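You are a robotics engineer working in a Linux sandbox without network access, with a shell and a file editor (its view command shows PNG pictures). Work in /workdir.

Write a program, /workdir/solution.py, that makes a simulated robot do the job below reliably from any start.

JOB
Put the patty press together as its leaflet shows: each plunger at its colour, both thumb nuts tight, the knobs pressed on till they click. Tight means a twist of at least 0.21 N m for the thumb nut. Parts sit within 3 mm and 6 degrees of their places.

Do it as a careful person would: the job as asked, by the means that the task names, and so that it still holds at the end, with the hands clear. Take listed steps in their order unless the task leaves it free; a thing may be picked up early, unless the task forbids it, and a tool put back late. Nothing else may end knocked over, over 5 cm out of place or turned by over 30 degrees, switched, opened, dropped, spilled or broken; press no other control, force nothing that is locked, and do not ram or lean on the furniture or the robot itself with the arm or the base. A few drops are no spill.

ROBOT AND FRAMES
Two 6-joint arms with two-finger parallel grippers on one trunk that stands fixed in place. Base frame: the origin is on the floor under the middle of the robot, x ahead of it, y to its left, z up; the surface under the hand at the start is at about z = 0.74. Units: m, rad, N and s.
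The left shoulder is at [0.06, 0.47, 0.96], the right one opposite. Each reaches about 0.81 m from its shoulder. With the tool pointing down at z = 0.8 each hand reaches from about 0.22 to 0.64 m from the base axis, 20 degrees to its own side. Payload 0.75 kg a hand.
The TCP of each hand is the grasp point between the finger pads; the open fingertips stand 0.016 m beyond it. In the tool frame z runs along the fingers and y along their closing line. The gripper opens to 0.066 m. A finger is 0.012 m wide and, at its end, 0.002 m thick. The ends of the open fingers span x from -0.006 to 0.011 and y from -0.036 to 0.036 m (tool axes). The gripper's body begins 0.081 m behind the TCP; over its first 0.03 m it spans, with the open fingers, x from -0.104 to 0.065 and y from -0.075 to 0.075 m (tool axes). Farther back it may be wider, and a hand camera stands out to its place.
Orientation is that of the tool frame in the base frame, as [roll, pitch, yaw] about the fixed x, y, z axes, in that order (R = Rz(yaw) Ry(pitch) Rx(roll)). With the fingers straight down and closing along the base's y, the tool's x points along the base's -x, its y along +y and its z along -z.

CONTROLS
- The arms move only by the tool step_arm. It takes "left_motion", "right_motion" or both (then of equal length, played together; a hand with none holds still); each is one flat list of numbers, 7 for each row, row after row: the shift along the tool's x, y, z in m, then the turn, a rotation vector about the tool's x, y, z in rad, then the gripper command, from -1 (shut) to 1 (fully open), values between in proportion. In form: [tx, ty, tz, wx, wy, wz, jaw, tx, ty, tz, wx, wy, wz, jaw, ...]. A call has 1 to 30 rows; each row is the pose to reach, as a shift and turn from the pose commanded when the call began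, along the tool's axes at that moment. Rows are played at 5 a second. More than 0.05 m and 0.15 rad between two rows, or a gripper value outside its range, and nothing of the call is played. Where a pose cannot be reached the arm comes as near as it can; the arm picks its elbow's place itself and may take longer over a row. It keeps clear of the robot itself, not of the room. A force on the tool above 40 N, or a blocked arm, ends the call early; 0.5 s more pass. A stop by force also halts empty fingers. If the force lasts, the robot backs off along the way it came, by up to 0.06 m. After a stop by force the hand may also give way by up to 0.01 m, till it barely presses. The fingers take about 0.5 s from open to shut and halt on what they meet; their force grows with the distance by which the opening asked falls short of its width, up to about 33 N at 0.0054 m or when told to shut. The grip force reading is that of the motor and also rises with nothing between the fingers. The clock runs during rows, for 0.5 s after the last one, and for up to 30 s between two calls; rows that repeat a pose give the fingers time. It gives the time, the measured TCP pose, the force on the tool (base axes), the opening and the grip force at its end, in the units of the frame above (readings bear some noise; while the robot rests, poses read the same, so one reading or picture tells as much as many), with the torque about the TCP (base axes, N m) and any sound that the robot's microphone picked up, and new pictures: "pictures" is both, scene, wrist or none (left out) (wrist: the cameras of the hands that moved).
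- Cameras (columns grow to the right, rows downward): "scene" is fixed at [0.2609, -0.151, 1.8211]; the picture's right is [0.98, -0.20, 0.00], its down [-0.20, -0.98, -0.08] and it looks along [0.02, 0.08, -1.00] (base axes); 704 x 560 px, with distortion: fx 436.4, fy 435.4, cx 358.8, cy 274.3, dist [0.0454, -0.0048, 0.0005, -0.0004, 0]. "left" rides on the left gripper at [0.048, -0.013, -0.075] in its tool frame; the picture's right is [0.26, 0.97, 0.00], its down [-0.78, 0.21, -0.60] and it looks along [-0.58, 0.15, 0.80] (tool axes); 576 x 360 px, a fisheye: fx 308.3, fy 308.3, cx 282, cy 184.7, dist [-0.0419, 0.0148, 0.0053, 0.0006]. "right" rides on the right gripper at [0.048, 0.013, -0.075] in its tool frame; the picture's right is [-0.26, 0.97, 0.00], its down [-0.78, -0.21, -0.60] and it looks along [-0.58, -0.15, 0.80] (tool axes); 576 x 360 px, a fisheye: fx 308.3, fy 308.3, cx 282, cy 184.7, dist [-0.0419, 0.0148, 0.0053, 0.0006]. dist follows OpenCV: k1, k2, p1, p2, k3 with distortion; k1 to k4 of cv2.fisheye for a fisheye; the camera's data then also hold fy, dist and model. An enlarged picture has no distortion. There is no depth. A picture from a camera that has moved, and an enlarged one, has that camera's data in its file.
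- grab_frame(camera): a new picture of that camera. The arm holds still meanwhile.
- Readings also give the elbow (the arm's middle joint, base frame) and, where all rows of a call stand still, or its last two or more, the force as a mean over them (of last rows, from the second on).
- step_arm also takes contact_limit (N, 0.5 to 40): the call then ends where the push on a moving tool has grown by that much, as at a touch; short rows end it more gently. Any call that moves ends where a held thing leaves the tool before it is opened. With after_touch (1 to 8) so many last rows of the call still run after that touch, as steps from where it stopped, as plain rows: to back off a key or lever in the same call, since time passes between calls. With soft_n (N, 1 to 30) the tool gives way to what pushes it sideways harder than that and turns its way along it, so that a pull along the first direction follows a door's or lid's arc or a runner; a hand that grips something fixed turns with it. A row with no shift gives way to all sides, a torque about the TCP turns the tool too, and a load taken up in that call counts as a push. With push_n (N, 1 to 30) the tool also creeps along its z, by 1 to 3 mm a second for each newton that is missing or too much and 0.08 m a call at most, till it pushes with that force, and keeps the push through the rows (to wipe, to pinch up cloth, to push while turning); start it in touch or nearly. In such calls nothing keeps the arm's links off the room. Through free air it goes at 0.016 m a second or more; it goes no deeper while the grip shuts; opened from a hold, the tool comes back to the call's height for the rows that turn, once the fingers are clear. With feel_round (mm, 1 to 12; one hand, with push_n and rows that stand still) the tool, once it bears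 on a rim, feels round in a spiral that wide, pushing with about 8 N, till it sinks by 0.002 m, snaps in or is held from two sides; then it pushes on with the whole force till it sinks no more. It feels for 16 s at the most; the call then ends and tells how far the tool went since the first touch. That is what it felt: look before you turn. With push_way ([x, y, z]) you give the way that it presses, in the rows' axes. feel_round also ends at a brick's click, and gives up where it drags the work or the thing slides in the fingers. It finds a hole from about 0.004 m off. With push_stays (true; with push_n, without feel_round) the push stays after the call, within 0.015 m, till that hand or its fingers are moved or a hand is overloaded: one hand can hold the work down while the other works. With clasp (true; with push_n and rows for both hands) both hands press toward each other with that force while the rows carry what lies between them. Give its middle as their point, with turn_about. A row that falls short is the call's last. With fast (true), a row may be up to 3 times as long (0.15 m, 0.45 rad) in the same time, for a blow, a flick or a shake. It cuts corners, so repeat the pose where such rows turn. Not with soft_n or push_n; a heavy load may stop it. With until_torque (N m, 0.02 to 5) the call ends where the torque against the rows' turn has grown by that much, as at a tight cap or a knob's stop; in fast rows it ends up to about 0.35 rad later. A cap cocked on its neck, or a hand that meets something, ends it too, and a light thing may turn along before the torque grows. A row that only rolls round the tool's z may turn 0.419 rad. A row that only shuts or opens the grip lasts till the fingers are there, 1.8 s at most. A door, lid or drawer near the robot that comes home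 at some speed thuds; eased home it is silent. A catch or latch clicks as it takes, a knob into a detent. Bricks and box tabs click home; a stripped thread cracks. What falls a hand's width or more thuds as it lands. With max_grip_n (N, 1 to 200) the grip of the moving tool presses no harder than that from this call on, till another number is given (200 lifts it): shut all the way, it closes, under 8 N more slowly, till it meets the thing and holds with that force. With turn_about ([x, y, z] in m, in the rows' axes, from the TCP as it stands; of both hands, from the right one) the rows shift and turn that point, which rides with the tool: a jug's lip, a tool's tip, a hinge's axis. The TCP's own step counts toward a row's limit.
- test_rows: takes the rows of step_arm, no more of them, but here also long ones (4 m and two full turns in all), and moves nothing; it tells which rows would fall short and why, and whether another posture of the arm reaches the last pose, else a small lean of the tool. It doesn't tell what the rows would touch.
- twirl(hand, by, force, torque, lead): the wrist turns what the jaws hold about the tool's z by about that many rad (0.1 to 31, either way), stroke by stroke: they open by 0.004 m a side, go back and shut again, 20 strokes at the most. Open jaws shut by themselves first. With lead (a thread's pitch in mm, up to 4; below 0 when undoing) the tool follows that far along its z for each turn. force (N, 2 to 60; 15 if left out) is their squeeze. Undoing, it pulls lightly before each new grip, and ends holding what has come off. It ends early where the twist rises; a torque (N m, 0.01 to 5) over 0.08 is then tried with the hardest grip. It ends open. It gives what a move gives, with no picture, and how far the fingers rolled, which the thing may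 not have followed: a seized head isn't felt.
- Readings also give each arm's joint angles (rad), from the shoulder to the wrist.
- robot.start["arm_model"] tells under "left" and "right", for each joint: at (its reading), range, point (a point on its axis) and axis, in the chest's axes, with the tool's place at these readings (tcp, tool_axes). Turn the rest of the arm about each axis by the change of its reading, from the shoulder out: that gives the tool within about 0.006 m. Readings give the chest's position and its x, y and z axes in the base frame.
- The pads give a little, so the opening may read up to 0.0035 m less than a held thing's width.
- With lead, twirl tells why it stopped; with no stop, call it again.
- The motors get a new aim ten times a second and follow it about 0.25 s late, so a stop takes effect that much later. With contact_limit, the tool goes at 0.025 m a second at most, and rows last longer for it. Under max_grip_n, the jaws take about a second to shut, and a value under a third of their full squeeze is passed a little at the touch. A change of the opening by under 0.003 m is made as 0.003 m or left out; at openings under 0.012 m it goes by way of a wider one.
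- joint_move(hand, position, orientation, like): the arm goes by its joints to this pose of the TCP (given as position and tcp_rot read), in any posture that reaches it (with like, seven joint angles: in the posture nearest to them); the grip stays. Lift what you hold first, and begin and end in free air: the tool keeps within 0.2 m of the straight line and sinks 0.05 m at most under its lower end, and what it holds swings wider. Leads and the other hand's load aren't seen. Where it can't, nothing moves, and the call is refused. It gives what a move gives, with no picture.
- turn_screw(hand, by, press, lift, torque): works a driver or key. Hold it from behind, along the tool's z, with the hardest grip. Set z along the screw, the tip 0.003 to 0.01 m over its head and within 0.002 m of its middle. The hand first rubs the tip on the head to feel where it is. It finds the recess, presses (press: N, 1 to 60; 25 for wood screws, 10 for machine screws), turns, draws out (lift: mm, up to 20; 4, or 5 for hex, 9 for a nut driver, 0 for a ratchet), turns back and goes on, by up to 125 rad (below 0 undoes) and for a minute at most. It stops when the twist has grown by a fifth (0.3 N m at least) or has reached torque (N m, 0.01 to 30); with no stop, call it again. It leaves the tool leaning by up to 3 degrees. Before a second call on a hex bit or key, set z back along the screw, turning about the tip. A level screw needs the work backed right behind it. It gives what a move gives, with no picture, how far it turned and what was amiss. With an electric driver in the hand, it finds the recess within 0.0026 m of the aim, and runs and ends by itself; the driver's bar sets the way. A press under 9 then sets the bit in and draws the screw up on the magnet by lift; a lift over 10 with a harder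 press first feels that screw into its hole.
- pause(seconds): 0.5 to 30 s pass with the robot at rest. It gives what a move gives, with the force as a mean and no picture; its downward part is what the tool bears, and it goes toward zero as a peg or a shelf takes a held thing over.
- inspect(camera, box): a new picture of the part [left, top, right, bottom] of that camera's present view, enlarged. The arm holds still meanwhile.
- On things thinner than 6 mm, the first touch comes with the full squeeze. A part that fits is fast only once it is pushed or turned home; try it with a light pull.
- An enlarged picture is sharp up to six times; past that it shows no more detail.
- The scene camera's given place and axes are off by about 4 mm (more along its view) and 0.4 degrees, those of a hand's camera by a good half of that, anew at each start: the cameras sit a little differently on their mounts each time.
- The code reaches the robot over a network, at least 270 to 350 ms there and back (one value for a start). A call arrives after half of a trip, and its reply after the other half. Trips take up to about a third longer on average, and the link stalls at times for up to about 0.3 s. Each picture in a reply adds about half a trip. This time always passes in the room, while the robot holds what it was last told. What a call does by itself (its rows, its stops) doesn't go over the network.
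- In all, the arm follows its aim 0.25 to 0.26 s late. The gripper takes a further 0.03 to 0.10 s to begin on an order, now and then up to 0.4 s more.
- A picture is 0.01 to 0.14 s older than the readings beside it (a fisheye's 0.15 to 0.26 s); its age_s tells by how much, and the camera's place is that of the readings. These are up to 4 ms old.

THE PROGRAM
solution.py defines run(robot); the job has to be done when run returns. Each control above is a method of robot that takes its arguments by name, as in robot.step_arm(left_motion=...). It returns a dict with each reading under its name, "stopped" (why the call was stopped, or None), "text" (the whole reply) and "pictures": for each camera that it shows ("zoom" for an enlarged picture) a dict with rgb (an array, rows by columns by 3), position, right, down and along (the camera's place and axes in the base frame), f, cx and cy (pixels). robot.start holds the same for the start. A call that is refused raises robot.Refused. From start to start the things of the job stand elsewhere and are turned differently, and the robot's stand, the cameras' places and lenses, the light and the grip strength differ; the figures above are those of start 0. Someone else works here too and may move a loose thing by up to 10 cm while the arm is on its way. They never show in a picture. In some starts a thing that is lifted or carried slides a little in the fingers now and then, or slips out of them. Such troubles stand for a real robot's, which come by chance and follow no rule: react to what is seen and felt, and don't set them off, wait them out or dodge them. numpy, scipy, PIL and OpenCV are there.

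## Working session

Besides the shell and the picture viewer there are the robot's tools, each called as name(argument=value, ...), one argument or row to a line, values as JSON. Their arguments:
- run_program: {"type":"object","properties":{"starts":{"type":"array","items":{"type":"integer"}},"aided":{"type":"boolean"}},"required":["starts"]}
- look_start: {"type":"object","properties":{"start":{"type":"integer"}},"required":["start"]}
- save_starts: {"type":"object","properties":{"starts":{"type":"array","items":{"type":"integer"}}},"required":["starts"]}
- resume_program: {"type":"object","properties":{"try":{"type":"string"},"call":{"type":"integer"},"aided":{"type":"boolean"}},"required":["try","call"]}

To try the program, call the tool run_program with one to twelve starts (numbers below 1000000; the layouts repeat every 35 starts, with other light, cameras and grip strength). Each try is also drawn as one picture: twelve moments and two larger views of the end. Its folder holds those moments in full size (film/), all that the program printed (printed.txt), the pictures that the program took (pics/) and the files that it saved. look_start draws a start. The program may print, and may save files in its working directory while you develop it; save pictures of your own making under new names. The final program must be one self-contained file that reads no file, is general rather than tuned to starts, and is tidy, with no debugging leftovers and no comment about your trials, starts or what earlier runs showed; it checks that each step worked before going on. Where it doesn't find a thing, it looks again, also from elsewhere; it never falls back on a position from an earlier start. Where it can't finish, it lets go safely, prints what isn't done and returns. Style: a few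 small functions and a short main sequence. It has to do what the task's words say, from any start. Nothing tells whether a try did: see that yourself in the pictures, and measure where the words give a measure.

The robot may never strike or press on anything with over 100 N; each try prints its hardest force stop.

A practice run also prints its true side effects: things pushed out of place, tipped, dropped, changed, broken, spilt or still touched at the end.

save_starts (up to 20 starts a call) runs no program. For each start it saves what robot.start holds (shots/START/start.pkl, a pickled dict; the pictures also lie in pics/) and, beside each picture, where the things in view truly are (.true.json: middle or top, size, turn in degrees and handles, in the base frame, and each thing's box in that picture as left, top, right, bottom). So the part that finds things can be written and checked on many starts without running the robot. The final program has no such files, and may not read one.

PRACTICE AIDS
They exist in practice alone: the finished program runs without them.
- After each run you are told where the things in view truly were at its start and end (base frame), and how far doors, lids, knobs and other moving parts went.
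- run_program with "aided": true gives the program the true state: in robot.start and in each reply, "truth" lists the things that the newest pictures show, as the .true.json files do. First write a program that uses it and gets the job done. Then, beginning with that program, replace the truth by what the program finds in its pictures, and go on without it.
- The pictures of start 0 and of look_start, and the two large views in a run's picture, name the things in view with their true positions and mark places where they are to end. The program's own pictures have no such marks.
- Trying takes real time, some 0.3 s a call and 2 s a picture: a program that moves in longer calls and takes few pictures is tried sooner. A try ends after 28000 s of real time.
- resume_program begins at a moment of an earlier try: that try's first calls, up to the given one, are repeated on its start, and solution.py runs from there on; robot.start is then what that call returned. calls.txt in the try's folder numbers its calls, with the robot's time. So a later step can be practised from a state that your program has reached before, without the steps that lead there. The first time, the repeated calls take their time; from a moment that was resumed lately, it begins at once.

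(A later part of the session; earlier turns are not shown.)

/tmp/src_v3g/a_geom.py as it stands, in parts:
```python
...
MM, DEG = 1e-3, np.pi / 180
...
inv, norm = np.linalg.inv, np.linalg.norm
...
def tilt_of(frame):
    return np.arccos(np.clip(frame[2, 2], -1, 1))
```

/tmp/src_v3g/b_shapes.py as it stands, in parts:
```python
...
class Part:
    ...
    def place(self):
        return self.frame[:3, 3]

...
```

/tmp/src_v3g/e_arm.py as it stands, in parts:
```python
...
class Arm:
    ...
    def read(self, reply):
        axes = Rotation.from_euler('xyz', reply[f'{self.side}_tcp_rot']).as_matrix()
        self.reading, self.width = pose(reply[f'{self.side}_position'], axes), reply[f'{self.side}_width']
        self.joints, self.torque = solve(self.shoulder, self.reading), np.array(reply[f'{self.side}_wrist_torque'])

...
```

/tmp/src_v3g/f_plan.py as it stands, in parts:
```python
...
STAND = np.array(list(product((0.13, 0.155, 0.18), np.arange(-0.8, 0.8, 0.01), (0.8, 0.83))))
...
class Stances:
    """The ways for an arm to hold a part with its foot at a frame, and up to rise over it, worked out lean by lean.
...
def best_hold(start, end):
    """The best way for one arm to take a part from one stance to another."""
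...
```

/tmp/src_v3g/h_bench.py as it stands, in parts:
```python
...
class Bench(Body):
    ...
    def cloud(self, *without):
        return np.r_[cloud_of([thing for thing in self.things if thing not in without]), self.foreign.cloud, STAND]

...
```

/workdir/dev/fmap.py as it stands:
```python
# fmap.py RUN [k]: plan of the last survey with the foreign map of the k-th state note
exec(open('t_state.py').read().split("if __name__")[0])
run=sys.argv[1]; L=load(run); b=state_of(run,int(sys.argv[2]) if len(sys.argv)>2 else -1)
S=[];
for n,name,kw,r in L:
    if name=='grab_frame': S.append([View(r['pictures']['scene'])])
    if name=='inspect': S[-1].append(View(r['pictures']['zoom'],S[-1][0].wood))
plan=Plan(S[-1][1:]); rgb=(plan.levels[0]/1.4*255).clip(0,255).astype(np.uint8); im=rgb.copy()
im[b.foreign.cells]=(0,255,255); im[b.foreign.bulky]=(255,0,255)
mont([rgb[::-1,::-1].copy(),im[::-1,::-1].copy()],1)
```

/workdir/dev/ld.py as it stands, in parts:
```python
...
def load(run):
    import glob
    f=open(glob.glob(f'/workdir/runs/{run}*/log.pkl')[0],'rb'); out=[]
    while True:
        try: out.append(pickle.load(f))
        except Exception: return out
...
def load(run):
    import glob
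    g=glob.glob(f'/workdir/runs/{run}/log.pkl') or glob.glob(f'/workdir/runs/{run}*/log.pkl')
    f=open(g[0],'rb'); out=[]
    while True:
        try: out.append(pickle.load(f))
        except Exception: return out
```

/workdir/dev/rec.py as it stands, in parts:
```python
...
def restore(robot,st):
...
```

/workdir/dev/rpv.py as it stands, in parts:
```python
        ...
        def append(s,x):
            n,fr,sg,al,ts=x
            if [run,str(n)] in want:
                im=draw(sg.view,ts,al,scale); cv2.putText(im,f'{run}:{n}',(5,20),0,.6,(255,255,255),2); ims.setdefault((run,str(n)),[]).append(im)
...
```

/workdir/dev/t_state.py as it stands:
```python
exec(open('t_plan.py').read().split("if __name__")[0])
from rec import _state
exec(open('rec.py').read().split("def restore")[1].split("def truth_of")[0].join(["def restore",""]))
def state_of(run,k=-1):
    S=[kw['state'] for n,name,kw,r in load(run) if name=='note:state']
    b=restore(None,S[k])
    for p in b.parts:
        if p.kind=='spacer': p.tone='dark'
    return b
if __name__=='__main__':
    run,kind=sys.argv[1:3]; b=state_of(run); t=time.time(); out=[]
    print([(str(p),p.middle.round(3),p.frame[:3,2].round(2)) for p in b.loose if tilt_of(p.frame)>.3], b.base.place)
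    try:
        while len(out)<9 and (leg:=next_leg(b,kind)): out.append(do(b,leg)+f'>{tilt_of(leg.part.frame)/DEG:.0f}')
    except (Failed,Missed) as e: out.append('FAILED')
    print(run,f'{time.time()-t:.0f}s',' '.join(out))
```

```bash
cd /workdir; cat src/h_bench.py
```

```text
# ---------------------------------------------------------------- the bench: the map and both arms

# where a hand looks round from: its reach, its swing from the way to the base, its lean and its spin
OUTLOOKS = [(0.4, 0, 0.17, 0), (0.5, 0, 0.35, 0.6), (0.52, 0, 0.1, -0.6), (0.5, 0.4, 0.1, 0), (0.3, 0.6, 0, 0), (0.3, -0.2, 0, 0)]
# where to try beside a seat: along the camera's line of sight, in which it judges worst, and across it
PECKS = MM * np.array([(0, 0), (0, 0), (-1.5, 0), (1.5, 0), (0, 1.4), (0, -1.4), (-3, 0), (3, 0),
                       (-1.6, 2), (1.6, -2), (-1.6, -2), (1.6, 2)])
OVER_ALL, WAITS = TABLE + 0.155, ((0.28, 0.6), (0.06, 0.22))


def rest_pose(arm, plan):
    """Of the poses in which an arm may wait, the one that hides the least of the table from the scene camera."""
    middle, side = norm((plan.xy - (0.5, 0)) / (0.27, 0.47), np.inf, axis=2) < 1, np.sign(arm.shoulder[1])
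    poses = [grasp_pose((x, side * y, 1.04), np.arctan2(side * y - arm.shoulder[1], x - arm.shoulder[0]), 0) for x, y in WAITS]
    return min(poses, key=lambda tool: max(0.03, plan.hidden_by(arm.limbs(tool))[middle].mean()))


def centred(frame, guide):
    """The frame, shifted level till it stands over the middle of another part's top."""
    return shifted(frame, (carry(guide.frame, guide.height * UP) - frame[:3, 3]) * (1, 1, 0))


def steps_down(rim):
    """The heights by which a part goes home from a rim, in short steps at first."""
    return [aim for aim in np.r_[rim - 3 * MM, np.arange(rim - 7 * MM, 0, -12 * MM)] if aim > 1.5 * MM] + [-1.5 * MM]


class Bench(Body):
    def __init__(self, robot):
        super().__init__(robot)
        self.base, self.parts, self.bare, self.undone = None, [], [], []
        self.foreign = Foreign(np.zeros(Plan.xy.shape[:2], bool))
        self.rests = {arm: rest_pose(arm, Plan([View(robot.start['pictures']['scene'])])) for arm in self.arms}

    @property
    def things(self):
        return list(filter(None, [self.base, *self.parts]))

    @property
    def complete(self):
        return len(self.things) == ALL_THINGS

    @property
    def loose(self):
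        return [part for part in self.parts if not part.fitted]

    def cloud(self, *without):
        return np.r_[cloud_of([thing for thing in self.things if thing not in without]), self.foreign.cloud, STAND]

    def travel(self, arm, end, look=False):
        """Takes a hand over everything to a pose."""
        return self.glide([arm], [route(arm, end, self.cloud(arm.held))], look)

    def resting(self, arm):
        return not self.things or norm(gap(arm.tool, self.rests[arm])[:3]) < 0.05

    def park(self, but=()):
        """Takes the hands out of the way; a joint move there puts a stopped arm's command right again."""
        for arm in self.arms:
            if arm not in but and not self.resting(arm):
                self.travel(arm, self.rests[arm])
            if arm not in but and arm.jolted:
                self.joint_move(arm, self.rests[arm])

    def overview(self):
        """Enlarged pictures of the whole working area from above."""
        self.park()
        whole = View(self.robot.grab_frame(camera='scene')['pictures']['scene'])
        xs, ys = (np.linspace(low, high, count) for low, high, count in zip(*AREA, (3, 5)))
        views = []
        for x, y in product(zip(xs - 0.01, xs[1:] + 0.01), zip(ys - 0.01, ys[1:] + 0.01)):
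            pixels = np.clip(whole.project(np.array(list(product(x, y, (TABLE, TABLE + 0.05))))), 0, whole.size)
            box = np.r_[pixels.min(0), pixels.max(0)].astype(int)
            if (box[2:] - box[:2]).min() > 30:
                views.append(View(self.robot.inspect(camera='scene', box=box.tolist())['pictures']['zoom'], whole.wood))
        return Plan(views)

    def take_in(self, plan, hiders=()):
        self.base = self.base or find_base(plan)
        self.parts += find_parts(plan, [*self.things, *hiders], self.foreign)

    def survey(self):
        """Maps the base, the loose parts, the bare table and other people's things; the hands seek what is lacking."""
        plan = self.overview()
        self.parts = [part for part in self.parts
                      if part.fitted or part.upright and settle(plan.views, part, self.things).quality > 0.5]
        log('survey kept', len(self.parts))  # dev
        self.take_in(plan)
        self.bare = plan.xy[::12, ::12][band_mean(plan.likeness('wood', 0), 0, 45)[::12, ::12] > 0.85]
        log('survey', len(self.parts), self.base and self.base.place, [(str(p), tilt_of(p.frame) / DEG, p.place * 1e3) for p in self.loose if tilt_of(p.frame) > .1 or p.place[2] > TABLE + .005])  # dev
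        note('map', self.things)  # dev
        for arm, outlook in product(self.arms, OUTLOOKS):
            if self.things and not self.complete and (sight := self.look_round(arm, *outlook)).located:
                self.take_in(Plan([sight.view]), sight.hiders())
                log('search', len(self.parts), self.base and self.base.place)  # dev
        if self.base is None:
            raise Missed('the base is not in sight')
        if self.complete or not self.foreign.cells.any():
            self.foreign = Foreign(foreign_cells(plan, self.things))

    def look(self, arm, reply):
        """Takes in a hand's picture: how it holds its part, and where it truly is."""
        sight = Sight(arm, reply['pictures'][arm.side])
        if arm.held is None:
            sight.find_mount()
        elif not arm.holding:
            raise Missed(f'the {arm.held} is not in the hand')
        else:
            arm.grip_seen = sight.find_grip()
        if not sight.locate(self.things, wide=arm.seen_at is None):
            sight.locate(self.things, wide=True)
        note('sight', sight, self.things)  # dev
        return sight

    def look_round(self, arm, reach, swing, lean, spin):
        middle = self.base.place if self.base else np.mean([part.place for part in self.parts], 0)
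        heading = np.arctan2(*(middle - arm.shoulder)[1::-1]) + swing * np.sign(arm.shoulder[1])
        place = np.r_[arm.shoulder[:2] + reach * turn(UP * heading)[:2, 0], TABLE + 0.19]
        self.park(but=[arm])
        return self.look(arm, self.travel(arm, grasp_pose(place, heading + spin, lean), look=True))

    def find_feet(self):
        """Lets each arm learn its errors from a few looks at the base."""
        for arm in self.arms:
            for outlook in OUTLOOKS[:3] if arm.seen_at is None else ():
                self.look_round(arm, *outlook)

    def approach(self, part, team):
        """Finds a part again with each hand's camera and brings the open fingers round it."""
        def tools(clear=None):
            ends = [part.frame @ inv(grip) for grip in grips]
            return ends if clear is None else [arm.drawn_in(backed(end, way_out(part, part.frame, end) + clear))
                                               for arm, end in zip(arms, ends)]

        def find(arm, reply):
            belief = arm.error, arm.doubt
            if self.look(arm, reply).refit(part, self.things) < 0.4:
                arm.error, arm.doubt = belief
                raise Missed(f'the {part} is not where it was')
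        arms, grips = [hold.arm for hold in team], [inv(hold.tool) @ part.frame for hold in team]
        self.park(but=arms)
        for index, (arm, hold) in enumerate(zip(arms, team)):
            arm.jaws, arm.opening, arm.aim = hold.jaws, hold.jaws.opening, tools()[index]
            find(arm, self.travel(arm, tools(4 * MM + HOVER)[index], look=True))
        reply = self.move(arms, tools(4 * MM), look=True)
        for arm in arms:
            find(arm, reply)
        self.align(arms, tools(3 * MM), 1.2 * MM)
        self.play(arms, line_paths(arms, tools(), 4 * MM))
        log('descent', [gap(arm.tool, end)[:3] * 1e3 for arm, end in zip(arms, tools())])  # dev
        if any(norm(gap(arm.tool, end)[:3]) > 8 * MM for arm, end in zip(arms, tools())):
            raise Missed(f'the fingers met something beside the {part}')
        self.align(arms, tools(), 1.2 * MM)

    def pinch(self, arms, part):
        self.set_jaws(arms, 0.0)
        log('closed', [arm.width * 1e3 for arm in arms])  # dev
        if not all(arm.holding for arm in arms):
            raise Missed(f'the fingers missed the {part}')

    def grasp(self, arms, part):
        self.pinch(arms, part)
        part.origin = part.frame
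        for arm in arms:
            arm.held, arm.grip = part, inv(arm.tool) @ part.frame

    def over(self, arms, goal, height):
        """The poses of the tools that hold the part this high over its goal."""
        return [arm.drawn_in(shifted(goal @ inv(arm.grip), height * UP)) for arm in arms]

    def height_over(self, arms, goal):
        return max((arm.tool @ arm.grip - goal)[2, 3] for arm in arms)

    def bring(self, arms, goal, height):
        """Takes the held part to a height over its goal, minding that it may slide down on the way; gives the last reply."""
        self.move(arms, [shifted(arm.tool, 20 * MM * UP) for arm in arms])
        if len(arms) == 1:
            extra = max(0, arms[0].slack - HOVER)
            reply = self.travel(arms[0], self.over(arms, goal, height + extra)[0], look=True)
            if not extra:
                return reply
            self.look(arms[0], reply)
        else:
            self.move(arms, [shifted(arm.tool, (OVER_ALL - (arm.tool @ arm.grip)[2, 3]) * UP) for arm in arms])
            self.move(arms, self.over(arms, goal, OVER_ALL - goal[2, 3]))
        return self.move(arms, self.over(arms, goal, height), look=True)

    def lower(self, arms, goal, aims):
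        """Lowers the held part through some heights over its goal till it stays behind; gives the height that is left."""
        for aim in aims:
            self.play(arms, line_paths(arms, self.over(arms, goal, aim), 3 * MM))
            left = self.height_over(arms, goal)
            log('lower', aim * 1e3, [gap(goal, arm.tool @ arm.grip)[:3] * 1e3 for arm in arms])  # dev
            if left - aim > 4 * MM:
                break
        return left

    def wiggle(self, arms, goal):
        """Leads the held part round in small circles while pressing it lightly down; gives the height that is left."""
        height, angles = self.height_over(arms, goal), np.arange(23) * 36 * DEG
        radii = np.interp(angles, np.array([0, 2, 10, 13, 20, 22]) * 36 * DEG, np.array([0, 1.2, 1.5, 2.5, 2.5, 0]) * MM)
        rows = [self.over(arms, shifted(goal, radius * turn(UP * angle)[:, 0]), height) for radius, angle in zip(radii, angles)]
        self.play(arms, [[arm.joints_for(row[index]) for row in rows] for index, arm in enumerate(arms)], [-4 * UP] * len(rows))
        log('wiggle', height * 1e3, [gap(goal, arm.tool @ arm.grip)[:3] * 1e3 for arm in arms])  # dev
        return self.height_over(arms, goal)

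    def insert(self, arms, goal, entry, guided, guide=None):
        """Lowers the held part onto its goal, trying beside it where it stays higher than guided; gives its frame."""
        left, reply = entry, self.bring(arms, goal, entry + HOVER)
        for along, across in PECKS:
            sights = [self.look(arm, reply) for arm in arms]
            if not any(arm.grip_seen for arm in arms):
                raise Missed(f'the {arms[0].held} has shifted in the fingers')
            if guide:
                sights[0].refit(guide, self.things)
                goal = centred(goal, guide)
            reply = self.move(arms, self.over(arms, goal, left + 7 * MM), look=True)
            for arm, end in zip(arms, self.over(arms, goal, 0)):
                self.look(arm, reply)
                arm.aim = end
            closing = arms[0].tool[:3, 1]
            aim = shifted(goal, along * np.cross(UP, closing) + across * closing)
            self.align(arms, self.over(arms, aim, left + 4 * MM))
            note('aligned', self)  # dev
            left = self.lower(arms, aim, steps_down(left))
            if left >= guided:
                left = self.lower(arms, aim, steps_down(self.wiggle(arms, aim)))
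            if left < guided:
                return shifted(aim, left * UP)
            reply = self.move(arms, [shifted(arm.tool, 12 * MM * UP) for arm in arms], look=True)
        raise Missed(f'the {arms[0].held} does not go on')

    def set_down(self, arms, goal):
        """Takes the held part to a place on the table, and feels for the table from as high as the part may hang."""
        reply = self.bring(arms, goal, HOVER)
        for arm in arms:
            self.look(arm, reply)
        height = max(6 * MM + arm.slack * (not arm.grip_seen) for arm in arms)
        self.align(arms, self.over(arms, goal, height), 1.2 * MM)
        self.lower(arms, goal, np.arange(height - 4 * MM, -9 * MM, -3 * MM))
        return goal

    def let_go(self, arms, part):
        """Opens the fingers and backs them off the part; gives the last reply."""
        self.set_jaws(arms, arms[0].jaws.opening)
        for arm in arms:
            arm.held, arm.load = None, 0.0
        return self.move(arms, [backed(arm.tool, way_out(part, part.frame, arm.tool) + 14 * MM) for arm in arms], look=True)

    def clear_hands(self):
        """Puts back what the hands still hold and lifts them off the work; they shun their last aims from now on."""
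        arms = [arm for arm in self.arms if arm.held and arm.holding]
        if arms:
            with suppress(Missed):
                arms[0].held.frame = self.set_down(arms, arms[0].held.origin)
        for arm in self.arms:
            if not self.resting(arm):
                arm.shunned += [arm.aim] * (arm.aim is not None)
                arm.held, arm.load, arm.aim = None, 0.0, None
                self.set_jaws([arm], min(WIDEST, max(arm.width + 10 * MM, arm.opening)))
                self.move([arm], [backed(arm.tool, 40 * MM)])
```

```bash
cd /workdir/dev; export OMP_NUM_THREADS=1; sed -i 's/open(.t_state.py.).read().split("if __name__")\[0\]/open("t_state.py").read().rsplit("if __name__",1)[0]/' fmap.py; head -3 fmap.py; python fmap.py 041_start147; grep -v '^ *$' ../runs/041_start147/log.txt | tail -40 | cut -c1-220; cat ../runs/041_start147/printed.txt | tail
```

```text
# fmap.py RUN [k]: plan of the last survey with the foreign map of the k-th state note
exec(open("t_state.py").read().rsplit("if __name__",1)[0])
run=sys.argv[1]; L=load(run); b=state_of(run,int(sys.argv[2]) if len(sys.argv)>2 else -1)
113 refit ring 0.66 [-0.00 0.01 0.00 0.00 0.00 0.00] 366
115 align 1 [[1.02 -0.05 0.56 0.64 1.62 2.88]] [2.39]
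116 descent [[0.62 -0.42 -0.85]]
117 align 0 [[-1.11 0.26 -0.51 0.65 8.60 2.38]] [1.26]
118 closed [54.60]
119 route 22.83 6
121 OFF 6.68 False
121 grip ring 0.68 [429] [-0.35 0.74 0.11 0.22 0.17 -0.12]
121 locate left 0.87 461 [-1.26 -0.64 -1.03 -0.38 0.19 0.10] [0.27 0.29 0.29 0.08 0.13 0.06]
121 refit disc 1.00 [0.17 0.22 0.00 -0.00 0.01 -0.00] 27
122 grip ring 0.67 [427] [-0.19 -0.31 0.07 -0.17 0.11 -0.07]
122 locate left 0.87 515 [0.60 -0.40 1.29 -0.24 -0.07 0.03] [0.18 0.27 0.21 0.07 0.10 0.06]
127 align 4 [[0.60 -0.82 0.30 -2.08 -3.28 0.55]] [0.54]
128 lower 12.00 [[0.61 -0.28 12.94]]
129 lower 8.00 [[0.82 -0.19 7.22]]
130 lower -1.50 [[0.20 -0.29 1.86]]
132 mount [0.68 0.58] [-0.04 2.00 -0.51]
132 locate left 0.80 1056 [0.31 0.14 0.10 0.07 0.11 -0.07] [0.11 0.14 0.17 0.05 0.07 0.04]
132 refit ring 0.82 [-0.25 -0.09 -0.20 -0.03 0.03 0.00] 297
132 placed ring [0.18 0.22 1.86] 0.82 true [0.519, 0.142, 0.775] tilt 0 yaw -61.0
132 MISSED no way was found to bring a ring to its place 
134 route 20.01 1
145 survey kept 17
145 survey 17 [0.51 0.08 0.74] []
145 MISSED no way was found to bring a ring to its place 
154 survey kept 17
154 survey 17 [0.51 0.08 0.74] []
154 MISSED no way was found to bring a ring to its place 
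163 survey kept 17
163 survey 17 [0.51 0.08 0.74] []
163 MISSED no way was found to bring a ring to its place 
172 survey kept 17
172 survey 17 [0.51 0.08 0.74] []
172 MISSED no way was found to bring a ring to its place 
181 survey kept 17
181 survey 17 [0.51 0.08 0.74] []
181 MISSED no way was found to bring a ring to its place 
190 survey kept 17
190 survey 17 [0.51 0.08 0.74] []
190 MISSED no way was found to bring a ring to its place 
Looking again: no way was found to bring a ring to its place.
Looking again: no way was found to bring a ring to its place.
Looking again: no way was found to bring a ring to its place.
Looking again: no way was found to bring a ring to its place.
Looking again: no way was found to bring a ring to its place.
Looking again: no way was found to bring a ring to its place.
Looking again: no way was found to bring a ring to its place.
Not done: not every ring could be fitted; no plunger is on; no spacer is on; no bar is on; no nut is on; no knob is on.
```

View /workdir/pics/a.png

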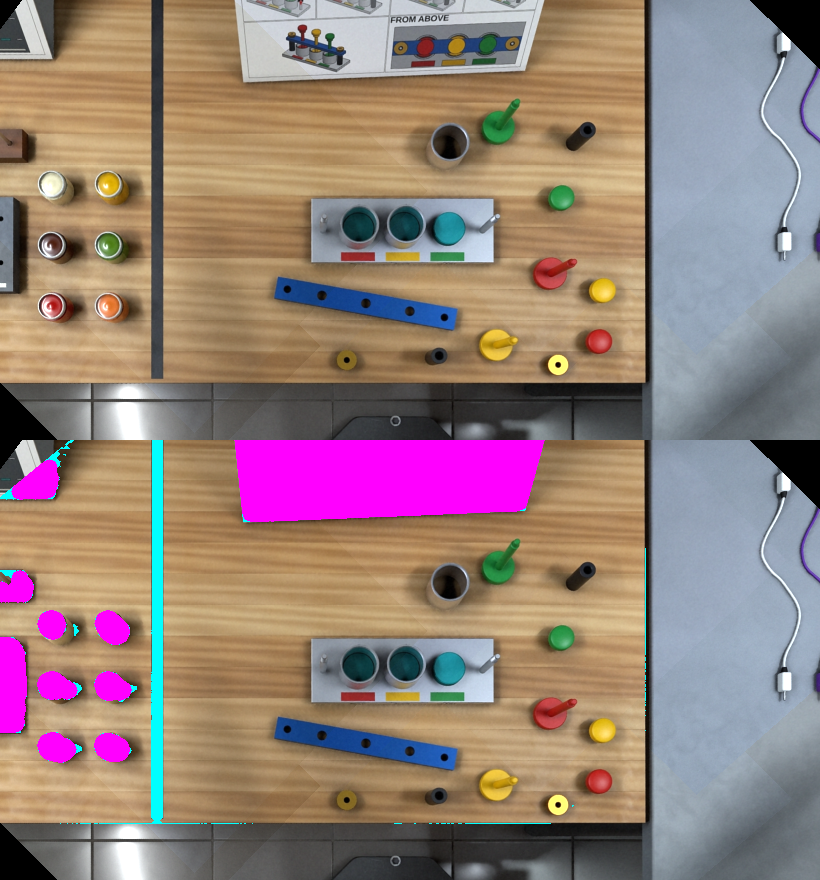

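```bash
cd /workdir/dev; export OMP_NUM_THREADS=1; cat > tmp1.py <<'E'
exec(open("t_state.py").read().rsplit("if __name__",1)[0])
b=state_of('041_start147')
print(b.base.place)
for p in b.loose: print(p, p.place.round(3), p.moves)
ring=[p for p in b.loose if p.kind=='ring'][0]
pl=[p for p in b.loose if p.kind=='plunger' and p.tone=='green'][0]
for arm in b.arms:
    print(arm.side, 'err', arm.error if hasattr(arm,'error') else None, len(arm.shunned))
    for name,part,cl in (('ring',ring,b.cloud(ring)),('ring w/o plunger',ring,b.cloud(ring,pl)),('ring alone',ring,STAND),('plunger',pl,b.cloud(pl)),('plunger w/o ring',pl,b.cloud(pl,ring)),('plunger alone',pl,STAND)):
        s=Stances(arm,part,part.frame,cl); h=best_hold(s,s)
        print('  ',name,round(h.cost,2), None if h.arm is None else round(180-tilt_of(h.tool)/DEG))
E
python tmp1.py; cat ../src/e_arm.py
```

```text
[0.5101 0.0774 0.74  ]
bar [0.403 0.132 0.74 ] 0
ring [0.631 0.013 0.74 ] 0
spacer [ 0.644 -0.181  0.74 ] 0
spacer [0.323 0.03  0.74 ] 0
red plunger [ 0.448 -0.143  0.74 ] 0
yellow plunger [ 0.341 -0.063  0.74 ] 0
green plunger [ 0.665 -0.066  0.74 ] 0
red knob [ 0.345 -0.212  0.74 ] 0
yellow knob [ 0.421 -0.217  0.74 ] 0
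green knob [ 0.557 -0.156  0.74 ] 0
nut [0.319 0.16  0.74 ] 0
nut [ 0.311 -0.153  0.74 ] 0
left err [ 0.0173 -0.0076  0.0043 -0.0579 -0.0256 -0.0231 -0.0118  0.0043 -0.0004] 1
   ring inf None
   ring w/o plunger inf None
   ring alone 6.79 56
   plunger inf None
   plunger w/o ring inf None
   plunger alone inf None
right err [ 0.005   0.0003  0.0077 -0.0097  0.0054 -0.0603 -0.008   0.0008  0.0021] 0
   ring inf None
   ring w/o plunger inf None
   ring alone inf None
   plunger 7.54 48
   plunger w/o ring 7.54 48
   plunger alone 7.54 48
# ---------------------------------------------------------------- the arms

SHOULDERS = {'left': np.array([0.06, 0.47, 0.96]), 'right': np.array([0.06, -0.47, 0.96])}
UPPER, CRANK, FORE, HAND = np.hypot(0.05955, 0.3), np.arctan2(0.05955, 0.3), 0.3, 0.1997
AXES = np.eye(3)[[2, 1, 1, 2, 1, 2]]
LINKS = np.array([(0, 0, 0), (0.05955, 0, 0.3), (0, 0, FORE), (0, 0, 0), (0, 0, HAND), (0, 0, 0)])
LOWEST, HIGHEST = np.array([(-2.9, 2.9), (-1.7, 1.24), (CRANK + 0.42, 2.6), (-2.0, 2.0), (0.2, 2.12), (-2.92, 2.92)]).T
STIFFNESS = np.array([70.0, 265.0, 230.0, 30.0, 75.0, 20.0])
Jaws = namedtuple('Jaws', 'width opening')
WIDEST, PINCH, TIP = 0.066, np.array([2, 0, 10]) * MM, np.array([2.3, 0, 16.9]) * MM


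def chain(shoulder, joints):
    """The frame after each link; the last one is the tool's."""
    frames = [pose(shoulder)]
    for angle, axis, link in zip(joints, AXES, LINKS):
        axes = turn(axis * angle)
        frames.append(frames[-1] @ pose(axes @ link, axes))
    return frames[1:]


def jacobian(shoulder, joints):
    frames = np.array(chain(shoulder, joints))
    axes = np.einsum('nij,nj->ni', frames[:, :3, :3], AXES)
    return np.c_[np.cross(axes, frames[-1, :3, 3] - np.r_[[shoulder], frames[:-1, :3, 3]]), axes].T


def solve(shoulder, tool):
    """The joint angles for a pose of the tool, with the elbow up; out of reach, the elbow comes out straight."""
    x, y, z = wrist = tool[:3, 3] - HAND * tool[:3, 2] - shoulder
    bend = np.arccos(np.clip((wrist @ wrist - UPPER ** 2 - FORE ** 2) / (2 * UPPER * FORE), -1, 1))
    heading = np.arctan2(y, x)
    upper = np.arctan2(np.hypot(x, y), z) - np.arctan2(FORE * np.sin(bend), UPPER + FORE * np.cos(bend))
    rest = turn((0, -upper - bend, 0)) @ turn((0, 0, -heading)) @ tool[:3, :3]
    return np.array([heading, upper - CRANK, bend + CRANK, np.arctan2(rest[1, 2], rest[0, 2]),
                     np.arccos(np.clip(rest[2, 2], -1, 1)), np.arctan2(rest[2, 1], -rest[2, 0])])


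def sag_and_play(joints):
    """How far each joint hangs past its command, and how far friction holds it off that."""
    fore = FORE * np.sin(joints[1] + joints[2])
    out = UPPER * np.sin(joints[1] + CRANK) + fore
    return (np.array([0, 0.043 * out, 0.031 * fore + 0.013 * np.sin(joints[1] + joints[2] + joints[4]), 0, 0, 0]),
            np.array([0.0044, 0.0015 + 0.0217 * out, 0.005, 0.0014, 0.001, 0.0046]))


class Arm:
    """What is known of one arm. Its error holds six joint offsets and a shift, which turn readings into the map's poses."""

    def __init__(self, side, reply):
        self.side, self.shoulder = side, SHOULDERS[side]
        self.error, self.doubt = np.zeros(9), np.diag(np.square([0.02, 0.02, 0.02, 0.05, 0.05, 0.05] + [0.008] * 3))
        self.opening, self.load, self.held, self.grip, self.jolted = WIDEST, 0.0, None, None, True
        self.lens_shifts, self.wood, self.seen_at = [], 140 * WOOD, None
        self.aim, self.jaws, self.shunned, self.grip_seen = None, None, [], False
        self.read(reply)
        self.command = self.reading

    def read(self, reply):
        axes = Rotation.from_euler('xyz', reply[f'{self.side}_tcp_rot']).as_matrix()
        self.reading, self.width = pose(reply[f'{self.side}_position'], axes), reply[f'{self.side}_width']
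        self.joints, self.torque = solve(self.shoulder, self.reading), np.array(reply[f'{self.side}_wrist_torque'])

    @property
    def tool(self):
        return self.tool_at(self.joints)

    @property
    def holding(self):
        return self.opening == 0 and abs(self.width - self.jaws.width + 1.5 * MM) < 4 * MM

    @property
    def slack(self):
        """How far the held part could slide down and still be held."""
        return max(0, self.held.at(self.tool @ self.grip).corners[:, 2].max() - carry(self.tool, TIP)[2])

    def tool_at(self, joints):
        return shifted(chain(self.shoulder, joints + self.error[:6])[-1], self.error[6:])

    def joints_for(self, tool):
        return solve(self.shoulder, shifted(tool, -self.error[6:])) - self.error[:6]

    def reaches(self, tool, spare=0.0):
        joints = self.joints_for(tool)
        return np.all((joints > LOWEST + spare) & (joints < HIGHEST - spare))

    def drawn_in(self, tool):
        """The pose, drawn level toward the shoulder as far as needed to reach it."""
        inward = (self.shoulder - tool[:3, 3]) * (1, 1, 0)
        for _ in range(60):
            if self.joints_for(tool)[2] > LOWEST[2]:
                break
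            tool = shifted(tool, 0.004 * inward)
        return tool

    def give(self, joints, force):
        """How far the joints give under a force at the tool."""
        return jacobian(self.shoulder, joints)[:3].T @ force / STIFFNESS

    def commands(self, path, pushes):
        """The poses to command so that the joints follow a path while the tool pushes with these forces.

        Each joint is led by its friction the way it goes; the last pose lets the lead go.
        """
        way, before, result = np.zeros(6), self.joints, []
        for index, (joints, push) in enumerate(zip(path, pushes)):
            way = np.clip(way + (joints - before) / 0.0015, -1, 1) * (index < len(path) - 1)
            sag, play = sag_and_play(joints)
            aim = joints - sag + play * way + self.give(joints, push + self.load * UP)
            result.append(chain(self.shoulder, np.clip(aim, LOWEST - 0.1, HIGHEST - 0.02))[-1])
            before = joints
        return result

    def weigh(self, aim):
        """Learns what the hand bears from how far it hangs under its aim."""
        drop = (self.tool_at(aim) - self.tool)[2, 3]
        self.load += 0.7 * np.clip(drop / (jacobian(self.shoulder, aim)[2] @ self.give(aim, UP)), -3, 3)
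        self.load = np.clip(self.load, -3, 6)

    def fingers(self, tool, width):
        return [Part('finger', 'black', tool @ np.diag([1, side, 1, 1]) @ pose([0, width / 2, 0])) for side in (1, -1)]

    def body(self, tool, width):
        return self.fingers(tool, width) + [Part('hand', 'black', tool)]

    def limbs(self, tool):
        links = chain(self.shoulder, solve(self.shoulder, tool))[1:3]
        return [Part('link', 'black', frame) for frame in links] + self.body(tool, WIDEST)


def eased(length, step):
    """Shares of a way, one for each row, that start and end gently and never step farther than this."""
    count = int(np.ceil(length / step))
    speeds = np.r_[0.3, 0.7, np.ones(count - 2), 0.7, 0.3] if count > 2 else np.ones(count + 1)
    return np.cumsum(speeds) / speeds.sum()


def joint_path(arm, stops):
    """Rows of joint angles through some stops."""
    path = []
    for start, end in zip(stops, stops[1:]):
        sweep = [jacobian(arm.shoulder, joints) @ (end - start) for joints in (start, (start + end) / 2, end)]
        length = max(max(norm(six[:3]) / 0.033, norm(six[3:]) / 0.115) for six in sweep)
        path += [start + share * (end - start) for share in eased(length, 1.0)] if length > 0.02 else [end]
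    return path


def line_paths(arms, ends, step, spin=0.08):
    """Rows of joint angles for each arm, that take the points between the fingertips along straight lines together."""
    sixes = [gap(arm.tool @ pose(PINCH), end @ pose(PINCH)) for arm, end in zip(arms, ends)]
    shares = eased(max(max(norm(six[:3]) / step, norm(six[3:]) / spin) for six in sixes), 1.0)
    return [[arm.joints_for(arm.drawn_in(twist(share * six, carry(arm.tool, PINCH)) @ arm.tool)) for share in shares]
            for arm, six in zip(arms, sixes)]


def short_steps(rows):
    """The rows of poses (one for each arm) that follow the first, with more between those that lie too far apart."""
    for starts, ends in zip(rows, rows[1:]):
        sixes = [gap(start, end) for start, end in zip(starts, ends)]
        count = 1 + int(max(max(norm(six[:3]) / 0.047, norm(six[3:]) / 0.14) for six in sixes))
        for share in np.arange(1, count + 1) / count:
            yield [twist(share * six, start[:3, 3]) @ start for start, six in zip(starts, sixes)]


class Body:
    """The robot's calls, in terms of the arms."""

    def __init__(self, robot):
        self.robot, self.heard = robot, ''
        self.arms = [Arm(side, robot.start) for side in SHOULDERS]

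    def call(self, name, **arguments):
        try:
            reply = getattr(self.robot, name)(**arguments)
        except self.robot.Refused as refusal:
            raise Missed(str(refusal)) from refusal
        self.heard += str(reply.get('heard') or '')
        for arm in self.arms:
            arm.read(reply)
        if extra := [l for l in reply['text'].splitlines() if not l.startswith(('left', 'right', 'chest', 'time'))]: log('TEXT', extra)  # dev
        return reply

    def joint_move(self, arm, reading):
        self.call('joint_move', hand=arm.side, position=reading[:3, 3].tolist(),
                  orientation=Rotation.from_matrix(reading[:3, :3]).as_euler('xyz').tolist())
        arm.command, arm.jolted = reading, False

    def play(self, arms, paths, pushes=None, look=False, **options):
        """Plays rows of joint angles, one path for each arm, and comes to rest at their ends."""
        paths = [list(path) + [path[-1]] * 3 for path in paths]
        pushes = np.zeros((len(paths[0]), 3)) if pushes is None else list(pushes) + [pushes[-1]] * 3
        plans = list(short_steps(np.stack([[arm.command, *arm.commands(path, pushes)] for arm, path in zip(arms, paths)], 1)))
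        calls = np.array_split(plans, -(-len(plans) // 26))
        for rows in calls:
            motions = {f'{arm.side}_motion': [float(x) for command in rows[:, index] for x in self.row(arm, command)]
                       for index, arm in enumerate(arms)}
            reply = self.call('step_arm', pictures='wrist' if look and rows is calls[-1] else 'none', **motions, **options)
            stopped = reply['stopped'] or 'a hand fell short of its aim' * ('out of reach' in reply['text'])
            for arm, command in zip(arms, rows[-1]):
                arm.command = arm.commands([arm.joints], [0 * UP])[0] if stopped else command
                arm.jolted |= bool(stopped)
            if stopped:
                raise (Twisted if 'torque' in stopped else Missed)(stopped)
        return reply

    @staticmethod
    def row(arm, command):
        step = inv(arm.command) @ command
        return [*step[:3, 3], *turn_of(step[:3, :3]), max(-1.0, 2 * arm.opening / WIDEST - 1)]

    def glide(self, arms, paths, look=False):
        """Plays paths through free air, and checks that the hands get to their ends."""
        reply = self.play(arms, paths, look=look)
        for arm, path in zip(arms, paths):
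            if (off := norm(gap(arm.tool, arm.tool_at(path[-1]))[:3])) > 6 * MM: log('OFF', off * 1e3, arm.jolted)  # dev
            if norm(gap(arm.tool, arm.tool_at(path[-1]))[:3]) > 14 * MM and not arm.jolted:
                raise Missed(f'the {arm.side} hand met something')
            arm.weigh(path[-1])
        return reply

    def move(self, arms, ends, step=0.012, look=False):
        return self.glide(arms, line_paths(arms, ends, step), look)

    def align(self, arms, ends, within=0.6 * MM):
        """Moves till the readings put each tool right over its end."""
        for _ in range(5):
            self.move(arms, ends, 0.008)
            misses = np.array([gap(arm.tool, end) for arm, end in zip(arms, ends)])
            if norm(misses[:, :2], axis=1).max() < within and abs(misses[:, 2]).max() < 3 * within:
                break
        log('align', _, misses * 1e3, [arm.load for arm in arms])  # dev

    def set_jaws(self, arms, opening):
        for arm in arms:
            arm.opening = opening
        return self.call('step_arm', pictures='none',
                         **{f'{arm.side}_motion': self.row(arm, arm.command) * 3 for arm in arms})
```

```bash
cd /workdir/dev; export OMP_NUM_THREADS=1; grep -n 'plan\|placed\|survey' ../runs/041_start147/log.txt | cut -c1-200 | head -20; echo; grep 'plan\|placed\|survey' ../runs/024_start7/log.txt | cut -c1-200 | head -20; cat > tmp1.py <<'E'
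exec(open("t_state.py").read().rsplit("if __name__",1)[0])
S=[(n,kw['state']) for n,name,kw,r in load('041_start147') if name=='note:state']
for n,s in S[:12]:
    b=restore(None,s)
    ring=[p for p in b.parts if p.kind=='ring' and norm(p.place-(.631,.013,.74))<.02][0]
    out=[]
    for arm in b.arms:
        s=Stances(arm,ring,ring.frame,b.cloud(ring)); h=best_hold(s,s)
        out.append((round(h.cost,2), None if h.arm is None else round(180-tilt_of(h.tool)/DEG)))
    print(n,[str(p) for p in b.parts if p.fitted],out)
E
python tmp1.py; cat t_plan.py
```

```text
1:11 survey kept 0
2:11 survey 17 [0.51 0.08 0.74] []
22:19 plan disc 1.77 [[left 24.00 24.00 [1.23 -1.45] [0.84 -0.22]]] 
46:40 placed disc [0.00 0.00 1.06] 1.00 true [0.52, 0.009, 0.761] tilt 0 yaw 32.0
47:40 plan disc 0.78 [[left 12.00 12.00 [1.54 -1.46] [0.87 0.25]]] 
72:60 placed disc [0.00 0.00 1.87] 1.00 true [0.52, 0.075, 0.761] tilt 0 yaw -96.0
73:60 plan disc 0.00 [[left 0.00 0.00 [1.90 -1.89] [0.87 -1.88]]] 
96:77 placed disc [0.00 0.00 2.00] 1.00 true [0.52, 0.141, 0.761] tilt 0 yaw -54.0
98:88 survey kept 17
99:88 survey 17 [0.51 0.08 0.74] []
100:88 plan ring 0.70 [[left 20.00 20.00 [0.86 0.03] [1.14 0.05]]] 
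125:110 placed ring [-0.07 0.08 -0.44] 0.87 true [0.52, 0.075, 0.775] tilt 0 yaw -53.0
126:110 plan ring 0.46 [[left 8.00 8.00 [2.36 2.64] [0.95 1.35]]] 
152:132 placed ring [0.18 0.22 1.86] 0.82 true [0.519, 0.142, 0.775] tilt 0 yaw -61.0
155:145 survey kept 17
156:145 survey 17 [0.51 0.08 0.74] []
158:154 survey kept 17
159:154 survey 17 [0.51 0.08 0.74] []
161:163 survey kept 17
162:163 survey 17 [0.51 0.08 0.74] []

11 survey kept 0
11 survey 17 [0.52 0.08 0.74] []
19 plan ring 8.33 [[left 56.00 56.00 [0.77 0.92] [0.99 1.56]]] relay
38 placed ring [0.00 0.00 0.00] 0.71 true [0.691, 0.14, 0.761] tilt 0 yaw 64.0
49 survey kept 16
49 survey 17 [0.52 0.08 0.74] []
49 plan disc 1.80 [[left 24.00 24.00 [1.19 -1.45] [0.84 -0.23]]] 
71 placed disc [0.00 0.00 0.40] 0.99 true [0.52, 0.009, 0.761] tilt 0 yaw 32.0
71 plan disc 0.25 [[left 12.00 12.00 [2.08 0.30] [0.88 0.24]]] 
90 placed disc [0.00 0.00 0.22] 0.97 true [0.52, 0.075, 0.761] tilt 0 yaw -60.0
90 plan disc 0.00 [[left 0.00 0.00 [1.49 -1.91] [0.88 -1.89]]] 
109 placed disc [0.00 0.00 0.07] 1.00 true [0.52, 0.142, 0.761] tilt 0 yaw -10.0
120 survey kept 16
120 survey 17 [0.52 0.08 0.74] []
120 plan ring 3.68 [[left 40.00 40.00 [0.75 0.01] [1.26 0.02]]] 
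141 placed ring [0.10 0.13 0.32] 0.76 true [0.521, 0.009, 0.775] tilt 0 yaw 46.0
141 plan ring 0.96 [[left 24.00 24.00 [0.94 0.28] [1.20 0.32]]] 
157 placed ring [-0.26 0.20 0.36] 0.81 true [0.52, 0.074, 0.775] tilt 0 yaw -54.0
157 plan ring 0.42 [[left 8.00 8.00 [2.36 2.62] [0.93 1.33]]] 
181 placed ring [-0.12 0.29 -1.06] 0.71 true [0.52, 0.142, 0.775] tilt 0 yaw -60.0
19 [] [(inf, None), (inf, None)]
38 [] [(inf, None), (inf, None)]
40 ['disc'] [(inf, None), (inf, None)]
58 ['disc'] [(inf, None), (inf, None)]
60 ['disc', 'disc'] [(inf, None), (inf, None)]
75 ['disc', 'disc'] [(np.float64(37.35), 56), (inf, None)]
77 ['disc', 'disc', 'disc'] [(np.float64(37.31), 56), (inf, None)]
88 ['disc', 'disc', 'disc'] [(np.float64(37.43), 56), (inf, None)]
108 ['disc', 'disc', 'disc'] [(inf, None), (inf, None)]
110 ['disc', 'disc', 'disc', 'ring'] [(inf, None), (inf, None)]
130 ['disc', 'disc', 'disc', 'ring'] [(inf, None), (inf, None)]
132 ['disc', 'disc', 'disc', 'ring', 'ring'] [(inf, None), (inf, None)]
exec(open('lib.py').read())
import pickle,time,sys,os
from rec import _fmt
VERB=os.environ.get('V')
def log(*a): print(*[_fmt(x) for x in a]) if VERB else None
MAPS=pickle.load(open('/tmp/maps3.pkl','rb'))
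def bench_of(k):
    st,ts,m,bare=MAPS[k]
    class R: start=st
    b=Bench(R); ts=[Part(t[0],'dark' if t[0]=='spacer' else t[1],*t[2:]) for t in ts]; b.base,b.parts,b.bare,b.foreign=ts[0],ts[1:],bare,Foreign(m); return b
def vacate(b,part):
    g=Plan.xy[::12,::12].reshape(-1,2); b.bare=np.unique(np.r_[b.bare,g[(norm(g-part.place[:2],axis=1)<.07)&(g[:,0]>b.bare[:,0].min())&(g[:,1]>b.bare[:,1].min())]],axis=0)
def do(b,leg):
    part=leg.part; h=leg.team[0]; vacate(b,part); part.frame=h.end@inv(h.tool)@part.frame; part.fitted=leg.seated; part.moves+=1
    if part.kind in TUBES and part.frame[2,2]<-.9: part.frame=pose([*part.place[:2],TABLE])
    return f"{part.kind[:2]}{'*'*(not leg.seated)}:"+'/'.join(f"{np.arccos(-h.tool[2,2])/DEG:.0f},{np.arccos(-h.end[2,2])/DEG:.0f}h{carry(inv(part.frame)@h.end,PINCH)[2]*1e3:.0f}({h.cost:.0f})" for h in leg.team)
if __name__=='__main__':
  for k in map(int,sys.argv[1:]):
    b=bench_of(k); t=time.time(); out=[]
    for kind in SEATS:
        try:
            while leg:=next_leg(b,kind): out.append(do(b,leg))
        except (Failed,Missed) as e: out.append(f'FAILED {e} {[p.place[:2].round(3) for p in b.loose if p.kind==kind]}')
    print(k,b.base.place[:2].round(2),f'{time.time()-t:.0f}s',' '.join(out),flush=True)
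```

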